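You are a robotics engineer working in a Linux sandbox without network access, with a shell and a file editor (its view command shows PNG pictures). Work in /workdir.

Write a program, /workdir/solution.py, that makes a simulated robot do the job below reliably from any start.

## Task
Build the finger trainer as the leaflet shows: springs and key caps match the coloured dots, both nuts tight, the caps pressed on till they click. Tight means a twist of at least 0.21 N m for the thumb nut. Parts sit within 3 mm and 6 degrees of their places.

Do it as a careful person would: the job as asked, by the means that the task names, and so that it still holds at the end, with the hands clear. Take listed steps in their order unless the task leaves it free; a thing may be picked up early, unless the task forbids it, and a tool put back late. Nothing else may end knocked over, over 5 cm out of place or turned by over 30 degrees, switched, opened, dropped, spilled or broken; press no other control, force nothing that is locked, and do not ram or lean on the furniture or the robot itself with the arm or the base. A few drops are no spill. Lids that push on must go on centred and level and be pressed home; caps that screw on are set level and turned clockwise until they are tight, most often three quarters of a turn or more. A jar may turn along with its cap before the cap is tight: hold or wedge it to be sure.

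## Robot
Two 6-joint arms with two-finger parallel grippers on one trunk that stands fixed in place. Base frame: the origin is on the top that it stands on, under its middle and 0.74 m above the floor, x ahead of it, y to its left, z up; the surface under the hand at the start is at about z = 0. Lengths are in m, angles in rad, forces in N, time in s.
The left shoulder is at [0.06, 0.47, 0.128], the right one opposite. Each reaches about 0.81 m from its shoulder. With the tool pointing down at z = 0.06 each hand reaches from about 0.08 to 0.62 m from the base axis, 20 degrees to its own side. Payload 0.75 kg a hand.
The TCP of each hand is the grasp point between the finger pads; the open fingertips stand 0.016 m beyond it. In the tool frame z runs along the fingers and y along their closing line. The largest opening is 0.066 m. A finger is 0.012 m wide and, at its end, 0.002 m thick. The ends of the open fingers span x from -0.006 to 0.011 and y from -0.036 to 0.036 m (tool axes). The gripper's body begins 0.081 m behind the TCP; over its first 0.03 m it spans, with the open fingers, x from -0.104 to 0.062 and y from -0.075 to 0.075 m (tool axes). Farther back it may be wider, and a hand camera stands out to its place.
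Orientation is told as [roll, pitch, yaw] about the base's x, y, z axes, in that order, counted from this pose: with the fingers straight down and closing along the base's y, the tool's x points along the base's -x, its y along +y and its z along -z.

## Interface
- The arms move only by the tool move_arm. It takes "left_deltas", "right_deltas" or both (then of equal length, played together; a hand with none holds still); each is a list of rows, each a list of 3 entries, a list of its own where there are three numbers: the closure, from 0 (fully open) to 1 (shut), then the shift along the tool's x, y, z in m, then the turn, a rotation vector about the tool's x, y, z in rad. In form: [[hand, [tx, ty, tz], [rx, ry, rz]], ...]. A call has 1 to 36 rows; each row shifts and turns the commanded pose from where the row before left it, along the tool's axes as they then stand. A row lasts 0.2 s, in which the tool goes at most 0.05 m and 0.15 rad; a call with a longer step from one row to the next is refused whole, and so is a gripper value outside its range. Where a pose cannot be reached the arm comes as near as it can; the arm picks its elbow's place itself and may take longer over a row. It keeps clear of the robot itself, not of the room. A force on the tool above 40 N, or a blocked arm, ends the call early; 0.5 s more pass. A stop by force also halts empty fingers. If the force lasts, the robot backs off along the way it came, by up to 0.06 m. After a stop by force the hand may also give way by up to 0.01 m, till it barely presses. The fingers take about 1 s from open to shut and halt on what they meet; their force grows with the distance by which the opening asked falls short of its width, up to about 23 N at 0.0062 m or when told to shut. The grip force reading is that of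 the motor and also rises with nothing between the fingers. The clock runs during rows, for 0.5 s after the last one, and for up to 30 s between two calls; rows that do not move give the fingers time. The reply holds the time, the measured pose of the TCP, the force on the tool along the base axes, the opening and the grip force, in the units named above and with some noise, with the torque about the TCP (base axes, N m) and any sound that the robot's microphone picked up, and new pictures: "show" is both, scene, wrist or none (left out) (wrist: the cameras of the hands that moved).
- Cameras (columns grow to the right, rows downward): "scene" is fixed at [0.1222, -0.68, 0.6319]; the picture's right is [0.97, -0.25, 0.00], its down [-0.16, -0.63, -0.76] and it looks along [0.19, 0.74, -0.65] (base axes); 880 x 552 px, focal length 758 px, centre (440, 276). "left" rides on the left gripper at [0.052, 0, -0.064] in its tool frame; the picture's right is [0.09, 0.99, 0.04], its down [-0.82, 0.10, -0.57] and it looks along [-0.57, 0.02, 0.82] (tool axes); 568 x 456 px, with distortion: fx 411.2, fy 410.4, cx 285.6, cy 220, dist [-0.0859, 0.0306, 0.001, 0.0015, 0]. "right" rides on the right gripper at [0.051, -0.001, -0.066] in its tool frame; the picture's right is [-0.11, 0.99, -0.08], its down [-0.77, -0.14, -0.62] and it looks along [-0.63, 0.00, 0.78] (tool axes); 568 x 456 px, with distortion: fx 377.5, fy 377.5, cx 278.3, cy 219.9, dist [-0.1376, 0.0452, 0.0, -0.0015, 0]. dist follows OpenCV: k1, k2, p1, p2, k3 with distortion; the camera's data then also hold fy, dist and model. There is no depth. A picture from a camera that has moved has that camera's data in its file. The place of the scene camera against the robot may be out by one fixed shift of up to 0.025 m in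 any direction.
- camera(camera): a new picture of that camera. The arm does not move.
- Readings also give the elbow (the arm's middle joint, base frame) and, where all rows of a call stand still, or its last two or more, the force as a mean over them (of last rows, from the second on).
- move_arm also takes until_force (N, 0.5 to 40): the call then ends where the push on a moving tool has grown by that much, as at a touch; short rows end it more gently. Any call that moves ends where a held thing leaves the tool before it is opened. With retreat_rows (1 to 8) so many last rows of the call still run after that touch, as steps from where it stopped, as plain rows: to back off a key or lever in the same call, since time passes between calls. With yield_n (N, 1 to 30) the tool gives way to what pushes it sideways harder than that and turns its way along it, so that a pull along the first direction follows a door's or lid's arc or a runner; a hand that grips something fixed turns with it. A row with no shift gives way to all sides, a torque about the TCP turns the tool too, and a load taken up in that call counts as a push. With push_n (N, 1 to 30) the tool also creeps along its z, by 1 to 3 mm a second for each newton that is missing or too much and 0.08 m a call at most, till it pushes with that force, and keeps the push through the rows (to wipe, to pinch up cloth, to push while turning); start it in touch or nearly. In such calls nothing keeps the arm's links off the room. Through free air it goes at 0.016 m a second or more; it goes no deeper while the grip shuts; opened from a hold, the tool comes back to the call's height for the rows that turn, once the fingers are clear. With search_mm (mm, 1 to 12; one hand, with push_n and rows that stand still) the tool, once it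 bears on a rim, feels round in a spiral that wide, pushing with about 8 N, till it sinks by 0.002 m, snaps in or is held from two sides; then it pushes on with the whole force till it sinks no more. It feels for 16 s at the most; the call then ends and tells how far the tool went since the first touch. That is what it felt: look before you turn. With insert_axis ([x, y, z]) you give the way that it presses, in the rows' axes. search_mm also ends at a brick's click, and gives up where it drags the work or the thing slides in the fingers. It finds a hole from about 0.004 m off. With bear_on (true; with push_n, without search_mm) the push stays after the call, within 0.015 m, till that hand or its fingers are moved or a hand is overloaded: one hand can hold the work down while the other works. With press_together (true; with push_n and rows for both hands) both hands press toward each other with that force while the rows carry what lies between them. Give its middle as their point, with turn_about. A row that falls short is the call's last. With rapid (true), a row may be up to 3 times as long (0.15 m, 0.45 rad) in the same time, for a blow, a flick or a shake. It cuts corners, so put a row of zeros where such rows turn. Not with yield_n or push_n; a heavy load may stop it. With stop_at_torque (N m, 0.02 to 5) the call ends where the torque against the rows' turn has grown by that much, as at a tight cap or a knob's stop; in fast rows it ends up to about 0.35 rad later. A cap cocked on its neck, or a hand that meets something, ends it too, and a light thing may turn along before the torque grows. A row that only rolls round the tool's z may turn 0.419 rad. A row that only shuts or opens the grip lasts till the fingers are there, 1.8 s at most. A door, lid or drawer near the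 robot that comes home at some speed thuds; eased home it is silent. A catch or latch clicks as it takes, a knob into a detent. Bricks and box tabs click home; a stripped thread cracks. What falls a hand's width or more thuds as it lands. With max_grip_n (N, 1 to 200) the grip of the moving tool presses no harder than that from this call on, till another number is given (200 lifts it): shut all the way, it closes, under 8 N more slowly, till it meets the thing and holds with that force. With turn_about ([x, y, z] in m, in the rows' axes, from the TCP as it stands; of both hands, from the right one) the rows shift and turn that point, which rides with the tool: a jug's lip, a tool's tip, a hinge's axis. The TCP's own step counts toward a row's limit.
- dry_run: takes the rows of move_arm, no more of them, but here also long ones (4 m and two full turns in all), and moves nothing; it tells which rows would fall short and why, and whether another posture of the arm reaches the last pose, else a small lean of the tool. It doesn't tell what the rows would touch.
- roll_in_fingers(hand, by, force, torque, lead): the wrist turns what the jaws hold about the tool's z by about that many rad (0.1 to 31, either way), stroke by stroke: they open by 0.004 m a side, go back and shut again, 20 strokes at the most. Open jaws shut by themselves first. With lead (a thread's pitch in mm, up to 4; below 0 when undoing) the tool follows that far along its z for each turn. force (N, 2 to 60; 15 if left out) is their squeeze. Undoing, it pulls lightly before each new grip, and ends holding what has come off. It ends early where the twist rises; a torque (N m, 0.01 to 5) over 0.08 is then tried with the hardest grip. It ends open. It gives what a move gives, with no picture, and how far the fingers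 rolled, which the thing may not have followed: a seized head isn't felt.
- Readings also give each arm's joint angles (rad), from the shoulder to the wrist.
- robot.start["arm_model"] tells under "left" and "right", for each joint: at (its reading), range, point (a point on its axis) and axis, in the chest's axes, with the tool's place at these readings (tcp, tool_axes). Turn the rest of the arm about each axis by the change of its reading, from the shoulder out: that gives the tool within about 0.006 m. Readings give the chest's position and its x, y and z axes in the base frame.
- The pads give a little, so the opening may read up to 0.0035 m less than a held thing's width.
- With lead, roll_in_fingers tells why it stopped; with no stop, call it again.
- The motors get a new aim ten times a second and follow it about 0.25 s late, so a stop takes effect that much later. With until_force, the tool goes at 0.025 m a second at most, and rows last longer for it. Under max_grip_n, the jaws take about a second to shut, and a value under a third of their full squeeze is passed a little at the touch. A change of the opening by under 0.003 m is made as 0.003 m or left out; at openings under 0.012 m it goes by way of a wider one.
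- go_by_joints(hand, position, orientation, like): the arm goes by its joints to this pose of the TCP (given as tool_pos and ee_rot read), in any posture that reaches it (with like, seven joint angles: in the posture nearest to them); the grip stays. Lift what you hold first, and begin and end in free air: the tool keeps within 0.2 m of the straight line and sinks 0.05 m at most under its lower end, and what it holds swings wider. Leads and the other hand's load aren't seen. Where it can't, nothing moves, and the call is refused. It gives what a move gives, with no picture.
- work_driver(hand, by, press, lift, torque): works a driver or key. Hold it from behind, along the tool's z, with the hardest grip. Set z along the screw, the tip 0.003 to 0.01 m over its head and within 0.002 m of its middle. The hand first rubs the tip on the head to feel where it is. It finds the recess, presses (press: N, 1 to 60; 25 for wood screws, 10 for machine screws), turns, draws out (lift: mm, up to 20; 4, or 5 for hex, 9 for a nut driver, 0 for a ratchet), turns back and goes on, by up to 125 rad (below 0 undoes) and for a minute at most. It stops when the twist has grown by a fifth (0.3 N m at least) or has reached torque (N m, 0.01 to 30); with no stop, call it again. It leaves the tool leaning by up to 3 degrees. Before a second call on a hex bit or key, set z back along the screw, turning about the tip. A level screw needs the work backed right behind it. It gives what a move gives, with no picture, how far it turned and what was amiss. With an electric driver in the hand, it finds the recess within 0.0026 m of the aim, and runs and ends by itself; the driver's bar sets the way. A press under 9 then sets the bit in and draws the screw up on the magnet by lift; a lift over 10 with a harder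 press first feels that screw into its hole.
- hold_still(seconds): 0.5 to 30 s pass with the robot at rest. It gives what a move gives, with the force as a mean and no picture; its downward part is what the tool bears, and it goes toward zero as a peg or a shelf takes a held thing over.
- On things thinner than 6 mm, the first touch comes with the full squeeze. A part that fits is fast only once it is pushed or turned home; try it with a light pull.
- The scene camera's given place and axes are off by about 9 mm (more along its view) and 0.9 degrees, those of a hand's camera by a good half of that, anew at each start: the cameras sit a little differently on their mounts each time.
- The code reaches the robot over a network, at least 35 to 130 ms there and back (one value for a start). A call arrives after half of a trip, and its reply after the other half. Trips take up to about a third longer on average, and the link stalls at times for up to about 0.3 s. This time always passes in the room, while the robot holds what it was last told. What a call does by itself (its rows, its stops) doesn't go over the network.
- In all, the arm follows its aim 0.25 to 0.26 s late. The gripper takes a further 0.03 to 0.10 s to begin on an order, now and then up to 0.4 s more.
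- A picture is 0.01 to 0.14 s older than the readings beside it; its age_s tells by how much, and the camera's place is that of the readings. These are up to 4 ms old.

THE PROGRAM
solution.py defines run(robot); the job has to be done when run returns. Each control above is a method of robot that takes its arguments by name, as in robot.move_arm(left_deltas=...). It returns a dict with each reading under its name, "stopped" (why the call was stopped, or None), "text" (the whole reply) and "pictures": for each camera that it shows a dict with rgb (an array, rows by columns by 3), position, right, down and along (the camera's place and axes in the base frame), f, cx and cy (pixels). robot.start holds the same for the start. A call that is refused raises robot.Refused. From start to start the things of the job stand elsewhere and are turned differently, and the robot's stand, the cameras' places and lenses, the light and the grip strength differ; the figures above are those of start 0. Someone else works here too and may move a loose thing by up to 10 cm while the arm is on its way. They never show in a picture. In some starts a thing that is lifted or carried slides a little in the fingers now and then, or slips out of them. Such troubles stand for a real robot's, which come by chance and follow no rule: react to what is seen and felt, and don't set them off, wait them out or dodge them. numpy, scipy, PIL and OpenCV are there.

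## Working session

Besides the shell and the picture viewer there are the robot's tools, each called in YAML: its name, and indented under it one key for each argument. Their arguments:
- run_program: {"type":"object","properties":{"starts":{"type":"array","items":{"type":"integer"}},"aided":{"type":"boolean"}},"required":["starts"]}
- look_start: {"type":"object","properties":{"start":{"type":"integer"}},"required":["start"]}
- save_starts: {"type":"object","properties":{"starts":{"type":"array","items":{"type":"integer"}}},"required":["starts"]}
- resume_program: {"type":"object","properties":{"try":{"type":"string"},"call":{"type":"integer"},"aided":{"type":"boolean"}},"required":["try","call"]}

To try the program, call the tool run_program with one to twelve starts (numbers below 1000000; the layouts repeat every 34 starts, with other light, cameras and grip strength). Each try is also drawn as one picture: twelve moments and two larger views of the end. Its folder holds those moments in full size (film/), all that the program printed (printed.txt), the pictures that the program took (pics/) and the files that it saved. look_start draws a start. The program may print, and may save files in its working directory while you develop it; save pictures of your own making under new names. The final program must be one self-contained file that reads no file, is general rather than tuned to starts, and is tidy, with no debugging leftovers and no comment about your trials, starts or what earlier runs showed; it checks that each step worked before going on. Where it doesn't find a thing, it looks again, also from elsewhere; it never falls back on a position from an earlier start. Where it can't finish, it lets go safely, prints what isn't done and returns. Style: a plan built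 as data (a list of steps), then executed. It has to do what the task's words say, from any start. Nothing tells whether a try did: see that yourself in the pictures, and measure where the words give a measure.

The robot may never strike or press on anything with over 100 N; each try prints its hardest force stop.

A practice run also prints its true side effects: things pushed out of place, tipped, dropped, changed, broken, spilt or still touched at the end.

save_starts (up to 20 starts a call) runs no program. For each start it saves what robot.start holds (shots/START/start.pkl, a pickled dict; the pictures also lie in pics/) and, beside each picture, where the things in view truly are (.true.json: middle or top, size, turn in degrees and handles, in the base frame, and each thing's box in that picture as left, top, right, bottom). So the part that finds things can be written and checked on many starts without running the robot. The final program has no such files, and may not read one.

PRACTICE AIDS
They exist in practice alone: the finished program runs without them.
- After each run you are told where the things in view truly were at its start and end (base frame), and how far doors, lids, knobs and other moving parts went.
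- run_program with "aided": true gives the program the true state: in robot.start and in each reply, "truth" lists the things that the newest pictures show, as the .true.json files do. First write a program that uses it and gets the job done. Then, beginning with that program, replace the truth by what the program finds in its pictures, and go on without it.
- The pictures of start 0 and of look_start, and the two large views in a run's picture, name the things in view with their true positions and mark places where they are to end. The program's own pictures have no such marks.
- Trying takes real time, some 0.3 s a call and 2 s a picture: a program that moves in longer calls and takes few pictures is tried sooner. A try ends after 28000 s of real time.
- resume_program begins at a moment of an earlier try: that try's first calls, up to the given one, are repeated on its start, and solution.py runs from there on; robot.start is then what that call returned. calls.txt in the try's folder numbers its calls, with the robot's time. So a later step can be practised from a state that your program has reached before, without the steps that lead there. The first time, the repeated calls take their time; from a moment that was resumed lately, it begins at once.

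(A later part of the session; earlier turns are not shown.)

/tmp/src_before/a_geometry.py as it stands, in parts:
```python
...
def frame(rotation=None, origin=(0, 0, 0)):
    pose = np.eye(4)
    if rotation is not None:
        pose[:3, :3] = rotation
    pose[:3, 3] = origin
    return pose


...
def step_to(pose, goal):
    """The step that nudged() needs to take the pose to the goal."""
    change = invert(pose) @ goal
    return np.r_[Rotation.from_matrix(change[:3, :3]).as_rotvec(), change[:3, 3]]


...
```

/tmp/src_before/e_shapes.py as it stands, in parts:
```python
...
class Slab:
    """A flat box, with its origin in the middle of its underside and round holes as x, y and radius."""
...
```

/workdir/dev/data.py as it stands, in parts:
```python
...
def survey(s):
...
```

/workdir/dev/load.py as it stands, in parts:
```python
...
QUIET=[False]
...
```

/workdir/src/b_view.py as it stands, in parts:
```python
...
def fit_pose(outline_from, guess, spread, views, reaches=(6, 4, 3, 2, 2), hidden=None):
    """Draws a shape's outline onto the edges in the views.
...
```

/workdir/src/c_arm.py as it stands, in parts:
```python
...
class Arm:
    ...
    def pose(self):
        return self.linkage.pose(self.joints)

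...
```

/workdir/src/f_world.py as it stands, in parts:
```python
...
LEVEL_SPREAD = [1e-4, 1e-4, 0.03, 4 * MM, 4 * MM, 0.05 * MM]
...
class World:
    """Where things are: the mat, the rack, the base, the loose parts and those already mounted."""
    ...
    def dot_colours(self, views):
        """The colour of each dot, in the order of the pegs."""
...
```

View /workdir/view/a.png

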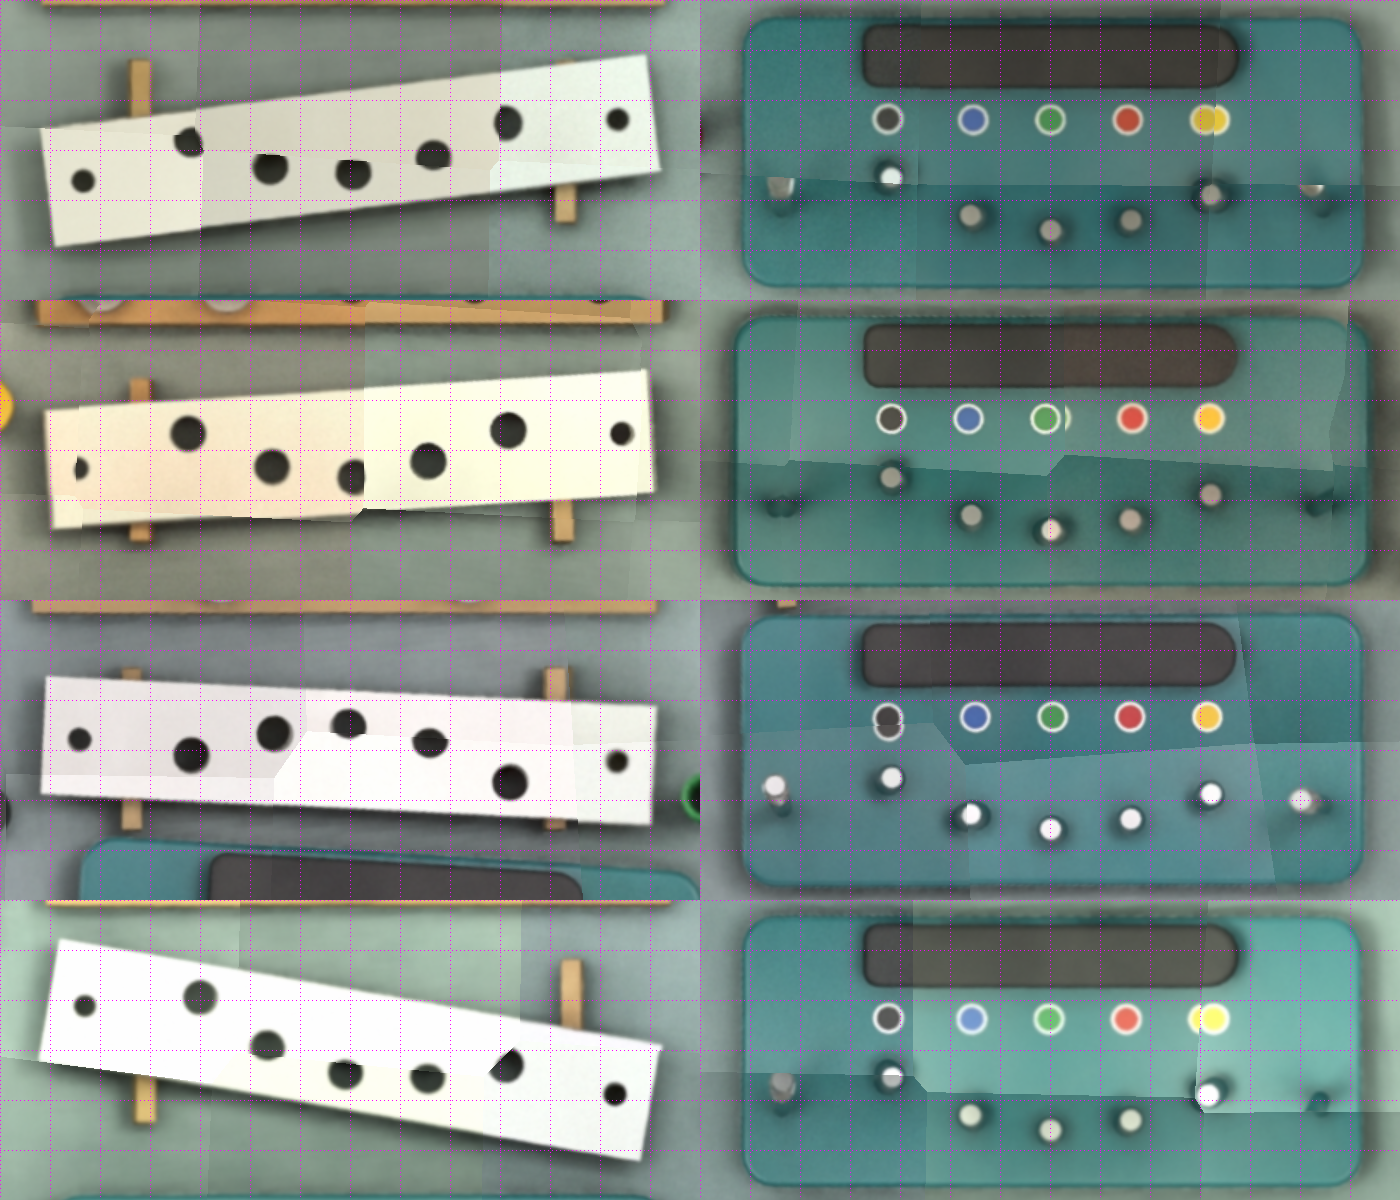

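```bash
cd /workdir/dev && cat > t25.py <<'E'
from data import *
QUIET[0]=True
for s in (0,3,4,9,11,16):
    w=pickle.load(open(f'world{s}.pkl','rb'));arms,b,sc,V,C,T=survey(s);out=[]
    g=w.rack.pose@frame(None,(0,.112*sc,0));g[2,3]=w.table
    for L in (540,546,552):
        f=fit_pose(Slab((L,300,10),sc,corner=16).outline,g,LEVEL_SPREAD,V,(4,3,2,2));out.append((L,round(float(f.merit),2),(step_to(g,f.pose)[3:5]*1e3).round(1).tolist()))
    print(s,out,World(b,sc).dot_colours(C))
E
python t25.py; grep -B1 -A6 TROUBLE ../runs/014_start13/log.txt | grep -v sink | cut -c1-150
```

```text
0 [(540, 0.52, [-0.2, -0.1]), (546, 0.58, [-0.4, -0.1]), (552, 0.47, [0.0, -0.1])] ('black', 'blue', 'green', 'red', 'yellow')
3 [(540, 0.59, [0.4, -0.5]), (546, 0.47, [-0.2, -0.4]), (552, 0.41, [-0.2, -0.4])] ('black', 'blue', 'green', 'red', 'yellow')
4 [(540, 0.56, [0.5, 0.3]), (546, 0.41, [0.3, 0.3]), (552, 0.38, [-0.4, 0.3])] ('black', 'blue', 'green', 'red', 'yellow')
9 [(540, 0.62, [-0.4, 0.0]), (546, 0.55, [-0.8, 0.1]), (552, 0.39, [0.7, 0.0])] ('black', 'blue', 'green', 'red', 'yellow')
11 [(540, 0.44, [-0.6, 0.7]), (546, 0.4, [-0.8, 0.7]), (552, 0.38, [-0.2, 0.7])] ('black', 'blue', 'green', 'red', 'yellow')
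16 [(540, 0.58, [-1.0, -0.1]), (546, 0.54, [-1.8, -0.1]), (552, 0.49, [-0.8, -0.2])] ('black', 'blue', 'green', 'red', 'yellow')
[574 750]   hover [ 0.14  0.27 -0.06 -0.49 -3.24  0.  ] 0.27 0.04 174
[574 750] TROUBLE the plate is not where it was
[600 807] slab plate [0.89 0.3  0.27 0.23] [390.59  48.46  16.31]
[600 807] SURVEY 24 missing {}
[600 807] MOVE plate plain left [390.59  48.46  16.31] tilt 0 pitch 10 cost 1.5 
[602 823]   hover [ 0.05 -1.01  1.1  -0.86 -0.01  0.05] 0.96 0.94 174
```

```bash
cd /workdir && ls && wc -l src/*.py dev/*.py && cat build.sh && cat src/a_geometry.py src/b_view.py
```

```text
__pycache__
build.sh
dev
pics
runs
shots
solution.py
src
start0
view
   172 src/a_geometry.py
   217 src/b_view.py
   225 src/c_arm.py
   122 src/d_base.py
    98 src/e_shapes.py
   242 src/f_world.py
   150 src/g_grasps.py
   216 src/h_skills.py
    17 src/z_main.py
    21 dev/cam.py
    15 dev/cmds.py
    38 dev/data.py
    97 dev/e1.py
     3 dev/ed.py
    26 dev/finger.py
    29 dev/finger2.py
    92 dev/geo.py
     9 dev/ims.py
    35 dev/kfit.py
    27 dev/kfit2.py
    53 dev/kin.py
    25 dev/lag.py
    37 dev/load.py
    22 dev/m1.py
    60 dev/m2.py
    13 dev/mont.py
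    27 dev/replay.py
    18 dev/t1.py
    15 dev/t10.py
     9 dev/t11.py
    12 dev/t12.py
    10 dev/t13.py
    20 dev/t14.py
     6 dev/t15.py
     9 dev/t16.py
    17 dev/t17.py
     8 dev/t18.py
    29 dev/t19.py
    30 dev/t2.py
    13 dev/t20.py
    14 dev/t21.py
    12 dev/t22.py
    17 dev/t23.py
    14 dev/t24.py
     8 dev/t25.py
    33 dev/t3.py
    12 dev/t4.py
     9 dev/t5.py
    15 dev/t6.py
    44 dev/t7.py
    21 dev/t8.py
    10 dev/t9.py
    57 dev/tail.py
    12 dev/truth.py
  2562 total
#!/bin/bash
# usage: build.sh [final | MAIN.py [CHECKPOINT.pkl]]   (a checkpoint becomes BLOB for restore(robot, BLOB))
cd /workdir
if [ "$1" = final ]; then cat src/*.py | grep -v '# DEV$' > solution.py
else cat src/[a-y]_*.py ${1:-src/z_main.py} dev/tail.py > solution.py; fi
[ -n "$2" ] && python -c "import base64,zlib;print('BLOB =',base64.b64encode(zlib.compress(open('$2','rb').read())))" >> solution.py
python -m py_compile solution.py && wc -l solution.py
"""Builds the finger trainer with two soft arms and their hand cameras.

Each arm first calibrates itself on the trainer's base. Parts are found by
fitting their outlines to pictures, moved along grasps that are checked against
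a model of the table, and looked at again once they are in place.
"""
import collections
import copy
import functools
import itertools
from dataclasses import dataclass, field, replace

import cv2
import numpy as np
from scipy import ndimage
from scipy.spatial.transform import Rotation

MM = 0.001
DEG = np.pi / 180
UP = np.array([0.0, 0.0, 1.0])


class Trouble(Exception):
    """A step did not work out; the plan decides whether to try it again."""


# ---------------------------------------------------------------- geometry

def turn(vector):
    return cv2.Rodrigues(np.asarray(vector, float))[0]


def about(axis, angles):
    """Rotations about a coordinate axis, for one angle or many."""
    i, j = (axis + 1) % 3, (axis + 2) % 3
    rotation = np.zeros(np.shape(angles) + (3, 3))
    rotation[..., axis, axis] = 1
    rotation[..., i, i] = rotation[..., j, j] = np.cos(angles)
    rotation[..., j, i] = np.sin(angles)
    rotation[..., i, j] = -rotation[..., j, i]
    return rotation


about_x, about_y, about_z = (functools.partial(about, axis) for axis in range(3))


def frame(rotation=None, origin=(0, 0, 0)):
    pose = np.eye(4)
    if rotation is not None:
        pose[:3, :3] = rotation
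    pose[:3, 3] = origin
    return pose


def invert(pose):
    return frame(pose[:3, :3].T, -pose[:3, 3] @ pose[:3, :3])


def apply(pose, points):
    return np.asarray(points, float) @ pose[:3, :3].T + pose[:3, 3]


def shifted(pose, shift):
    return frame(pose[:3, :3], pose[:3, 3] + shift)


def nudged(pose, step):
    """The pose turned by step[:3] and shifted by step[3:], in its own axes."""
    return pose @ frame(turn(step[:3]), step[3:6])


def step_to(pose, goal):
    """The step that nudged() needs to take the pose to the goal."""
    change = invert(pose) @ goal
    return np.r_[Rotation.from_matrix(change[:3, :3]).as_rotvec(), change[:3, 3]]


def length(vectors):
    return np.sqrt(np.sum(np.square(vectors), -1))


def unit(vectors):
    return vectors / (length(vectors)[..., None] + 1e-12)


def beyond(values, slack):
    return values - np.clip(values, -slack, slack)


def angle_between(a, b):
    return np.arccos(np.clip(unit(a) @ unit(b), -1, 1))


def along(axis, origin=(0, 0, 0)):
    """A pose with the given z axis and a level y axis."""
    return frame(about_z(np.arctan2(axis[1], axis[0])) @ about_y(angle_between(axis, UP)), origin)


def lattice(*ranges):
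    return np.stack(np.meshgrid(*ranges, indexing="ij"), -1).astype(float)


def least_misfit(misfits, x, rounds=8):
    """Gauss-Newton steps on misfits that are given in standard deviations; outliers count for less."""
    for _ in range(rounds):
        errors = misfits(x)
        slopes = np.array([misfits(x + step) - errors for step in 1e-4 * np.eye(len(x))]) / 1e-4
        weighted = slopes / np.sqrt(1 + (errors / 3) ** 2)
        x = x - np.linalg.solve(weighted @ slopes.T, weighted @ errors)
    return x


# -------------------------------------------------------------- kinematics

JOINTS = [0, 1, 3, 4, 5, 6]


class Linkage:
    """Closed-form kinematics of one arm, measured off the robot's arm model."""

    def __init__(self, model, chest):
        point, axis = np.array(model["point"]), np.array(model["axis"])
        self.shoulder = point[1] + chest
        self.upper = length(point[3] - point[1])
        self.fore = length(point[5] - point[3])
        self.hand = length(model["tcp"] - point[5])
        self.crook = np.arctan2(np.cross(UP, point[3] - point[1]) @ axis[1], point[3, 2] - point[1, 2]) - model["at"][1]
        self.low, self.high = np.array(model["range"])[JOINTS].T
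        self.tilt = np.eye(3)

    def reseated(self, tilt, shift):
        """The same arm on a mount that is a little out of level and out of place."""
        other = copy.copy(self)
        other.tilt, other.shoulder = turn([*tilt, 0]), self.shoulder + shift
        return other

    def chain(self, q):
        """The tool's pose, and each joint's axis and a point on it."""
        r2 = self.tilt @ about_z(q[0]) @ about_y(q[1] + self.crook)
        r3 = r2 @ about_y(q[2] - self.crook)
        r5 = r3 @ about_z(q[3]) @ about_y(q[4])
        elbow = self.shoulder + self.upper * r2[:, 2]
        wrist = elbow + self.fore * r3[:, 2]
        axes = np.array([self.tilt[:, 2], r2[:, 1], r2[:, 1], r3[:, 2], r5[:, 1], r5[:, 2]])
        points = np.array([self.shoulder, self.shoulder, elbow, wrist, wrist, wrist])
        return frame(r5 @ about_z(q[5]), wrist + self.hand * r5[:, 2]), axes, points

    def pose(self, q):
        return self.chain(q)[0]

    def jacobian(self, q, point):
        """Turn and shift of a point on the tool for each joint, in base axes."""
        _, axes, points = self.chain(q)
        return np.c_[axes, np.cross(axes, point - points)].T

    def wrist(self, poses):
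        return poses[..., :3, 3] - self.hand * poses[..., :3, 2] - self.shoulder

    def spare_reach(self, poses):
        return self.upper + self.fore - length(self.wrist(poses))

    def joints(self, poses):
        x, y, z = np.moveaxis(self.wrist(poses) @ self.tilt, -1, 0)
        cosine = (x * x + y * y + z * z - self.upper ** 2 - self.fore ** 2) / (2 * self.upper * self.fore)
        swing, bend = np.arctan2(y, x), np.arccos(np.clip(cosine, -1, 1))
        lift = (np.arctan2(np.hypot(x, y), z)
                - np.arctan2(self.fore * np.sin(bend), self.upper + self.fore * np.cos(bend)))
        rest = about_y(-lift - bend) @ about_z(-swing) @ self.tilt.T @ poses[..., :3, :3]
        return np.stack([swing, lift - self.crook, bend + self.crook, np.arctan2(rest[..., 1, 2], rest[..., 0, 2]),
                         np.arccos(np.clip(rest[..., 2, 2], -1, 1)), np.arctan2(rest[..., 2, 1], -rest[..., 2, 0])], -1)




# ---------------------------------------------------------------- pictures

# Sections through one finger: z, from x, to x, and how far its inner and outer faces lie behind the pad.
FINGER = np.array([[16, -2, 8.5, 0, 1.5], [-26, -20, 21, 2.5, 22], [-44, -28, 31, 4, 28], [-62, -22, 23, 4, 28]]) * MM


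def finger_corners(opening, side):
    """Four corners for each section of a finger, in the tool's frame."""
    z, low, high = FINGER.T[:3]
    inner, outer = side * (opening / 2 + FINGER.T[3:])
    return np.stack([np.c_[x, y, z] for x, y in ((low, inner), (high, inner), (high, outer), (low, outer))], 1)


class View:
    """A hand camera's picture with the pose from which it was taken."""

    def __init__(self, picture, pose, mount, opening):
        self.pixels = cv2.GaussianBlur(np.asarray(picture["rgb"], np.float32), (0, 0), 0.7)
        self.pose = pose
        self.focal = np.array([picture["f"], picture.get("fy", picture["f"])])
        self.centre = np.array([picture["cx"], picture["cy"]])
        self.distortion = np.asarray(picture.get("dist", np.zeros(5)), float)
        self.free = np.ones(self.pixels.shape[:2], np.uint8)
        for side in (-1, 1):
            corners = finger_corners(opening, side)[:3]
            outline = np.concatenate([corners[:-1] + share * np.diff(corners, axis=0) for share in np.linspace(0, 1, 8)])
            hull = cv2.convexHull(self.project(apply(pose @ invert(mount), outline.reshape(-1, 3))).astype(np.int32))
            cv2.fillConvexPoly(self.free, hull, 0)
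        self.free = cv2.erode(self.free, np.ones((7, 7)), borderValue=0)

    @property
    def eye(self):
        return self.pose[:3, 3]

    def project(self, points):
        seen = (points - self.eye) @ self.pose[:3, :3]
        flat = seen[..., :2] / np.maximum(seen[..., 2], length(seen[..., :2]) / 1.6 + 1e-9)[..., None]
        x, y = flat[..., 0], flat[..., 1]
        k1, k2, p1, p2, k3 = self.distortion
        r = x * x + y * y
        bulge = 1 + r * (k1 + r * (k2 + r * k3))
        bent = np.stack([x * bulge + 2 * p1 * x * y + p2 * (r + 2 * x * x),
                         y * bulge + 2 * p2 * x * y + p1 * (r + 2 * y * y)], -1)
        return bent * self.focal + self.centre

    def sample(self, uv, image=None):
        """Values of the picture, or of an image like it, at pixel positions."""
        image = self.pixels if image is None else image
        flat = uv.reshape(-1, 2).astype(np.float32)
        padded = np.resize(flat, (len(flat) // 512 + 1, 512, 2))
        values = cv2.remap(image, padded, None, cv2.INTER_LINEAR, borderMode=cv2.BORDER_REPLICATE)
        return values.reshape(-1, *image.shape[2:])[:len(flat)].reshape(uv.shape[:-1] + image.shape[2:])

    def shows(self, uv):
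        return self.sample(uv, self.free) > 0

    def normals(self, points, tangents):
        """Pixel positions of edge points, and the directions that lead out of the shape there."""
        uv = self.project(points)
        way = unit(self.project(points + 1e-4 * tangents) - uv)
        return uv, np.stack([-way[..., 1], way[..., 0]], -1)

    def find_edges(self, uv, normals, signs, reach):
        """Offsets to the nearest strong edges, and how clear each is: near 1 at best, 0 where there is none."""
        steps = np.arange(-reach - 1, reach + 1.01, 0.5)
        lines = uv[:, None] + normals[:, None] * steps[:, None]
        colours = self.sample(lines)
        drop = colours[:, :-2] - colours[:, 2:]
        strength = np.where(signs[:, None] == 0, length(drop), signs[:, None] * drop.sum(2) / np.sqrt(3))
        middle = strength[:, 1:-1]
        peaks = (middle >= strength[:, :-2]) & (middle > strength[:, 2:]) & (middle > 3.5) & self.shows(lines[:, 2:-2])
        merit = peaks * np.sqrt(np.abs(middle)) * np.exp(-0.5 * (steps[2:-2] / reach) ** 2)
        rows, best = np.arange(len(uv)), merit.argmax(1)
        before, top, after = (strength[rows, best + i] for i in range(3))
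        found = peaks[rows, best]
        offsets = steps[best + 2] + 0.25 * (before - after) / np.minimum(before - 2 * top + after, -1e-6)
        edges, aside = uv + normals * (offsets * found)[:, None], normals[:, ::-1] * (1, -1)
        askew = length(self.sample(edges + aside) - self.sample(edges - aside))
        return offsets * found, found * top ** 2 / (top ** 2 + askew ** 2 + 30)


# An outline is an array with a row for each edge point: its place, its tangent (anticlockwise as the
# eye sees the shape) and a sign: 1 where the inside is brighter, -1 where darker, 0 where unknown.

def circle(centre, radius, sign=0, count=24):
    angles = (np.arange(count) + 0.5) * 2 * np.pi / count
    c, s, zero = np.cos(angles), np.sin(angles), np.zeros(count)
    return np.c_[centre + radius * np.c_[c, s, zero], -s, c, zero, zero + sign]


def line(start, end, sign=0, count=12):
    start, end = np.asarray(start, float), np.asarray(end, float)
    shares = (np.arange(count)[:, None] + 0.5) / count
    return np.c_[start + shares * (end - start), np.tile(np.r_[unit(end - start), sign], (count, 1))]


def far_side(outline, eye):
    """The points of a level outline at which the wall under it is turned away from the eye."""
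    return outline[np.sum(np.cross(outline[:, 3:6], UP) * (eye - outline[:, :3]), 1) < 0]


@dataclass
class Fit:
    """A fitted pose, with the share of the outline that lies on edges: in all, and on its weakest side."""
    pose: np.ndarray
    information: np.ndarray
    support: float
    weakest: float
    points: int

    @property
    def merit(self):
        return (self.support + self.weakest) / 2


def fit_pose(outline_from, guess, spread, views, reaches=(6, 4, 3, 2, 2), hidden=None):
    """Draws a shape's outline onto the edges in the views.

    spread holds the standard deviations of the guess in its own axes (turn, then shift), or a covariance.
    hidden(points, eye) tells which points lie behind other things.
    """
    spread = np.asarray(spread, float)
    prior = np.diag(spread ** -2) if spread.ndim == 1 else np.linalg.inv(spread)
    pose = guess
    for reach in reaches:
        rows = [np.zeros((0, 8))]
        for view in views:
            outline = outline_from(apply(invert(pose), view.eye))
            outline = outline[view.shows(view.project(apply(pose, outline[:, :3])))]
            if hidden and len(outline):
                outline = outline[~hidden(apply(pose, outline[:, :3]), view.eye)]
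            if not len(outline):
                continue
            points = apply(pose, outline[:, :3])
            uv, normals = view.normals(points, outline[:, 3:6] @ pose[:3, :3].T)
            moved = view.project(points[:, None] + 1e-5 * pose[:3, :3].T) - uv[:, None]
            slope = np.sum(moved * normals[:, None], 2) / 1e-5
            rows.append(np.column_stack([np.cross(outline[:, :3], slope), slope,
                                         *view.find_edges(uv, normals, outline[:, 6], reach)]))
        rows = np.concatenate(rows)
        slopes, offsets, clarity = rows[:, :6], rows[:, 6], rows[:, 7]
        step, pull = np.zeros(6), prior @ step_to(pose, guess)
        for width in np.geomspace(reach / 2, 0.3 + reach / 8, 5):
            weights = clarity / (1 + ((offsets - slopes @ step) / width) ** 2)
            information = slopes.T @ (slopes * weights[:, None])
            step = np.linalg.solve(information + prior, slopes.T @ (weights * offsets) + pull)
        pose = nudged(pose, step)
    hits = clarity / (1 + ((offsets - slopes @ step) / (0.75 * reach)) ** 4)
    ways = unit((slopes[:, 3:] @ pose[:3, :3].T)[:, :2])
    facing = np.maximum(ways @ circle(0, 1, count=12)[:, :2].T, 0) ** 4
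    return Fit(pose, information, hits.sum() / (len(hits) + 5), np.min(hits @ facing / (facing.sum(0) + 1)), len(hits))


def variations(pose, pivot, *steps):
    """The pose, moved with the pivot's frame by each combination of steps; a step is one of six axes and its values."""
    moves = [[value * np.eye(6)[axis] for value in values] for axis, values in steps]
    return [nudged(pivot, np.sum(combination, 0)) @ invert(pivot) @ pose for combination in itertools.product(*moves)]


def best_fit(outline_from, guesses, spread, views):
    return max((fit_pose(outline_from, guess, spread, views, (5, 3, 3)) for guess in guesses), key=lambda fit: fit.merit)


def peaks(score, least, distance):
    """Indices of the local maxima, the highest first."""
    found = np.argwhere((score == ndimage.maximum_filter(score, distance)) & (score > least))
    return found[np.argsort(-score[tuple(found.T)])]


class EdgeField:
    """For level slices through a box: how well the views agree on a level edge, and which way it runs."""
    CELL = np.array([1.25, 1.25, 3.0]) * MM

    def __init__(self, views, low, high):
        self.views, self.low = views, np.asarray(low)
        xs, ys, zs = (np.arange(*span) for span in zip(low, high, self.CELL))
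        total = np.zeros((len(zs), len(xs), len(ys), 3), np.float32)
        for view in views:
            uv = view.project(lattice(xs, ys, zs[:1])[:, :, 0])
            gx, gy = np.gradient(cv2.GaussianBlur(view.sample(uv), (0, 0), 0.5), axis=(0, 1))
            xx, xy, yy = (np.sum(product, 2) for product in (gx * gx, gx * gy, gy * gy))
            energy = (xx + yy + cv2.dilate(xx + yy, np.ones((5, 5)))) / 2 + 120
            edges = np.dstack([xx - yy, 2 * xy, energy]) * (view.shows(uv) / energy)[..., None]
            under = ((view.eye - low) / self.CELL)[1::-1]
            for layer, z in zip(total, zs):
                shrink = (view.eye[2] - z) / (view.eye[2] - zs[0])
                layer += cv2.warpAffine(edges, np.c_[shrink * np.eye(2), (1 - shrink) * under], (len(ys), len(xs)))
        self.edges = np.moveaxis(total[..., :2] / (total[..., 2:] + 0.5), -1, 0).copy()

    def match(self, outline):
        """For each cell, the evidence for an outline that is centred over it; its heights count as they are."""
        cells = np.round((outline[:, :3] - self.low * UP) / self.CELL).astype(int)
        across = 2 * np.arctan2(outline[:, 3], -outline[:, 4])
        ways = np.c_[np.cos(across), np.sin(across)]
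        layers, rows, columns = self.edges.shape[1:]
        score = np.zeros((rows, columns), np.float32)
        for (i, j, k), shares in zip(cells, (ways - ways.mean(0)).tolist()):
            target = score[max(-i, 0):rows - i, max(-j, 0):columns - j]
            for edges, share in zip(self.edges[:, np.clip(k, 0, layers - 1)], shares):
                target += share * edges[max(i, 0):rows + i, max(j, 0):columns + j]
        return score / len(outline)

    def search(self, outline_from, poses, count):
        """The likeliest places for a shape that stands like one of the poses, whose x and y are zero."""
        best, which = np.full(self.edges.shape[2:], -1, np.float32), np.zeros(self.edges.shape[2:], int)
        for index, pose in enumerate(poses):
            outline = outline_from(apply(invert(pose), 100 * UP))
            outline = outline[::len(outline) // 80 + 1]
            score = self.match(np.c_[apply(pose, outline[:, :3]), outline[:, 3:6] @ pose[:3, :3].T])
            which[score > best] = index
            best = np.maximum(best, score)
        return [(best[i, j], shifted(poses[which[i, j]], (self.low + (i, j, 0) * self.CELL) * (1, 1, 0)))
                for i, j in peaks(best, 0.1, 7)[:count]]
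```

```bash
cd /workdir && cat src/c_arm.py
```

```text
# -------------------------------------------------------------------- arms

DOWN = np.diag([-1.0, 1.0, -1.0])
WIDEST = 0.066
FRICTION_LAG = np.array([2, 19, 6, 2.5, 4, 3]) * 1e-3
SWING_PLAY = 1.1 * MM


class Arm:
    """Moves one arm in true coordinates.

    The joints read with fixed offsets, which calibration finds. They also come to rest behind their
    command, by a lag for each direction that is learnt on the way and added to every command.
    """

    def __init__(self, robot, name):
        self.robot, self.name = robot, name
        self.given_linkage = Linkage(robot.start["arm_model"][name], np.array(robot.start["chest position"]))
        self.linkage = self.given_linkage
        self.side = np.sign(self.linkage.shoulder[1])
        self.offsets = np.zeros(6)
        self.lags = {1: -FRICTION_LAG, -1: FRICTION_LAG}
        self.ways = np.ones(6)
        self.closure, self.clicks = 0.0, 0
        self.take(robot.start)
        self.given_mount = invert(self.read_pose) @ self.read_camera(robot.start["pictures"][name])
        self.mount = self.given_mount
        self.command, self.command_known = self.read_pose, False

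    def take(self, reply):
        roll, pitch, yaw = reply[f"{self.name}_ee_rot"]
        self.read_pose = frame(about_z(yaw) @ about_y(pitch) @ about_x(roll) @ DOWN, reply[f"{self.name}_tool_pos"])
        self.read_joints = self.given_linkage.joints(self.read_pose)
        self.opening = reply[f"{self.name}_grip_width"]
        self.clicks += any(sound in str(reply.get("heard")) for sound in ("snap", "click"))
        self.reply = reply

    @staticmethod
    def read_camera(picture):
        u, _, v = np.linalg.svd(np.c_[picture["right"], picture["down"], picture["along"]])
        return frame(u @ v, picture["position"])

    @property
    def joints(self):
        return self.read_joints + self.offsets

    @property
    def pose(self):
        return self.linkage.pose(self.joints)

    def bearing(self, point):
        way = point - self.linkage.shoulder
        return np.arctan2(way[1], way[0])

    def reaches(self, poses, spare=0.008):
        q = self.linkage.joints(poses) - self.offsets
        return (np.all((q > self.linkage.low + 0.06) & (q < self.linkage.high - 0.06), -1)
                & (q[..., 4] > 0.3) & (np.abs(q[..., 3]) < 1.9) & (self.linkage.spare_reach(poses) > spare))

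    def within_reach(self, pose, spare=0.004):
        """The pose, drawn level toward the shoulder if it is too far away."""
        wrist = self.linkage.wrist(pose)
        limit = np.sqrt((self.linkage.upper + self.linkage.fore - spare) ** 2 - wrist[2] ** 2)
        return shifted(pose, np.r_[unit(wrist[:2]) * min(0, limit - length(wrist[:2])), 0])

    def lag(self, q):
        sag = np.array([0, 0.004 + 0.028 * np.sin(q[1] + self.linkage.crook), 0.003, 0, 0.002, 0])
        return sag + np.where(self.ways > 0, self.lags[1], self.lags[-1])

    def command_for(self, q):
        return self.given_linkage.pose(q - self.offsets - self.lag(q))

    @property
    def aim(self):
        """The pose that the present command stands for."""
        return self.linkage.pose(self.given_linkage.joints(self.command) + self.offsets + self.lag(self.joints))

    def send(self, commands, **options):
        """Plays commanded poses, a row or more for each; tells whether all were played."""
        rows, last = [], self.command
        for command in commands:
            step = step_to(last, command).round(9)
            most = 0.148 if np.delete(step, 2).any() else 0.41
            count = int(max(length(step[:3]) / most, length(step[3:]) / 0.049)) + 1
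            for i in range(count):
                shift = step[3:] / count @ turn(step[:3] * i / count)
                rows.append([float(self.closure), shift.tolist(), (step[:3] / count).tolist()])
            last = command
        for first in range(0, len(rows), 36):
            wanted = options if first + 36 >= len(rows) else {**options, "show": "none"}
            self.take(self.robot.move_arm(**{f"{self.name}_deltas": rows[first:first + 36]}, **wanted))
            if self.reply["stopped"]:
                self.lose_command()
                return False
        self.command = last
        return True

    def lose_command(self):
        self.command, self.command_known = self.read_pose, False

    def regain_command(self):
        """In free air, makes the robot's commanded pose the one that is reckoned here."""
        r = self.command[:3, :3] @ DOWN
        angles = [np.arctan2(r[2, 1], r[2, 2]), -np.arcsin(r[2, 0]), np.arctan2(r[1, 0], r[0, 0])]
        try:
            self.take(self.robot.go_by_joints(hand=self.name, position=self.command[:3, 3].tolist(),
                                              orientation=[float(angle) for angle in angles],
                                              like=self.reply[f"{self.name}_joint angles"]))
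        except self.robot.Refused:
            return
        self.command_known = True

    def follow(self, path, free=True, rest=0, **options):
        """Goes through true joint positions. A free move also teaches the lags."""
        commands, last = [], self.linkage.joints(self.aim)
        for q in path:
            before = self.ways
            self.ways = np.where(np.abs(q - last) > 2e-4, np.sign(q - last), before)
            if not commands and np.any(self.ways[1:3] != before[1:3]):
                commands.append(self.command_for(last))
            commands.append(self.command_for(q))
            last = q
        done = self.send(commands + commands[-1:] * rest, **options)
        if done and free:
            for way, lag in self.lags.items():
                learnt = lag + 0.25 * (self.joints - last) * (self.ways == way)
                self.lags[way] = np.clip(learnt + way * FRICTION_LAG, -0.02, 0.02) - way * FRICTION_LAG
        return done

    def path(self, start, goal, stride):
        """Joint positions along a straight line, slower toward its ends."""
        q0, q1 = self.linkage.joints(start), self.linkage.joints(goal)
        turning = [self.linkage.pose(q0 + (q1 - q0) * share) for share in np.linspace(0, 1, 5)]
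        angle = sum(length(step_to(a, b)[:3]) for a, b in zip(turning, turning[1:]))
        shift = goal[:3, 3] - start[:3, 3]
        paces = np.r_[0.5, np.ones(int(max(length(shift) / stride, angle / 0.135))), 0.5]
        poses = [frame(self.linkage.pose(q0 + (q1 - q0) * share)[:3, :3], start[:3, 3] + shift * share)
                 for share in np.cumsum(paces) / paces.sum()]
        return [self.linkage.joints(self.within_reach(pose, 0.002)) for pose in poses]

    def go(self, *goals, stride=0.04, **options):
        poses = [self.aim] + [self.within_reach(goal, 0.002) for goal in goals]
        return self.follow([q for a, b in zip(poses, poses[1:]) for q in self.path(a, b, stride)], **options)

    def sink(self, goal, point, depth, slack=0.0):
        """One short step down, steering a point of the tool to stay over the place where the goal has it."""
        here = apply(self.pose, point)
        axes = about_z(self.bearing(here))
        radial, across, _ = beyond((apply(goal, point) - here) @ axes, slack)
        lead = np.sign(across) * (self.command - self.read_pose)[:3, 3] @ axes[:, 1]
        across += np.sign(beyond(across, 0.35 * MM)) * np.clip(SWING_PLAY - lead, 0, 2 * SWING_PLAY)
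        twist = beyond(self.pose[:3, :3] @ step_to(self.pose, goal)[:3], np.array([0.006, 0.006, 0.001]) + 5 * slack)
        pivot = apply(self.aim, point)
        change = frame(turn(twist * (0.3, 0.3, 0.8)), pivot + axes @ (0.7 * radial, 0.8 * across, -depth))
        return self.send([self.command_for(self.linkage.joints(change @ shifted(self.aim, -pivot)))])

    def height_over(self, goal, point):
        return apply(self.pose, point)[2] - apply(goal, point)[2]

    @property
    def push(self):
        return self.reply[f"{self.name}_ft_force"][2]

    def lower(self, goal, point, height, step=2.2 * MM, slack=0.0, limit=np.inf):
        """Sinks to a height over the goal, or till the push reads more than the limit; gives the hardest push."""
        hardest = -np.inf
        for _ in range(int((self.height_over(goal, point) - height) / step) + 8):
            rest = self.height_over(goal, point) - height
            if rest < 0.6 * MM or hardest > limit:
                break
            if not self.sink(goal, point, min(step, max(rest, 1.2 * MM)), slack):
                raise Trouble(f"the {self.name} arm was stopped on its way down")
            hardest = max(hardest, self.push)
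            log('    sink', (apply(self.pose, point) - apply(goal, point)) @ about_z(self.bearing(goal[:3, 3])) * 1e3, (step_to(goal, self.pose)[:3] * 1e3).round(), self.push)  # DEV
        return hardest

    def roll(self, angle, pace=0.4, rest=0, **options):
        """Turns the wrist alone; with the hand pointing down, a positive angle is clockwise."""
        angles = np.r_[np.linspace(0, angle, int(abs(angle) / pace) + 2)[1:], [angle] * rest]
        return self.send([self.command @ frame(about_z(angle)) for angle in angles], **options)

    def press(self, depth):
        """Shifts the command down, so that the hand bears harder on what it touches."""
        return self.send([shifted(self.command, -depth * UP)])

    @property
    def twist(self):
        return self.reply[f"{self.name}_moment"][2]

    def set_opening(self, opening, **options):
        self.closure = np.clip(1 - opening / WIDEST, 0, 1)
        self.send([self.command], **options)

    def look(self, *goals, **options):
        """Goes through the poses, if there are any, and takes a picture."""
        if goals:
            self.go(*goals, rest=1, show="wrist", **options)
        pictures = self.reply.get("pictures") if goals else None
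        picture = (pictures or self.robot.camera(camera=self.name)["pictures"])[self.name]
        read_joints = self.given_linkage.joints(self.read_camera(picture) @ invert(self.given_mount))
        view = View(picture, self.linkage.pose(read_joints + self.offsets) @ self.mount, self.mount, self.opening)
        view.arm, view.read_joints = self, read_joints
        return view

    def viewpoint(self, target, height, outward=0.0, sideways=0.0, spin=0.0, heading=None):
        """A tool pose from which the camera, that high above the target, has it in the middle of the picture.

        The line of sight leans toward the heading by outward, or by more if the arm is too short. Unless
        it is given, the heading is away from the shoulder. Without spin the camera rides behind the hand.
        """
        heading = self.bearing(target) if heading is None else heading
        for lean in np.arange(outward, 60 * DEG, 4 * DEG):
            axes = (about_z(heading) @ about_y(-lean) @ about_x(sideways)
                    @ about_z(spin + np.pi / 2) @ about_x(np.pi))
            pose = frame(axes, target + axes[:, 2] * height / axes[2, 2]) @ invert(self.mount)
            if self.linkage.spare_reach(pose) > 0.01:
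                break
        return self.within_reach(pose)

    @property
    def home(self):
        spot = np.array([0.26, 0.42 * self.side, 0.24])
        return frame(about_z(self.bearing(spot)) @ DOWN, spot)
```

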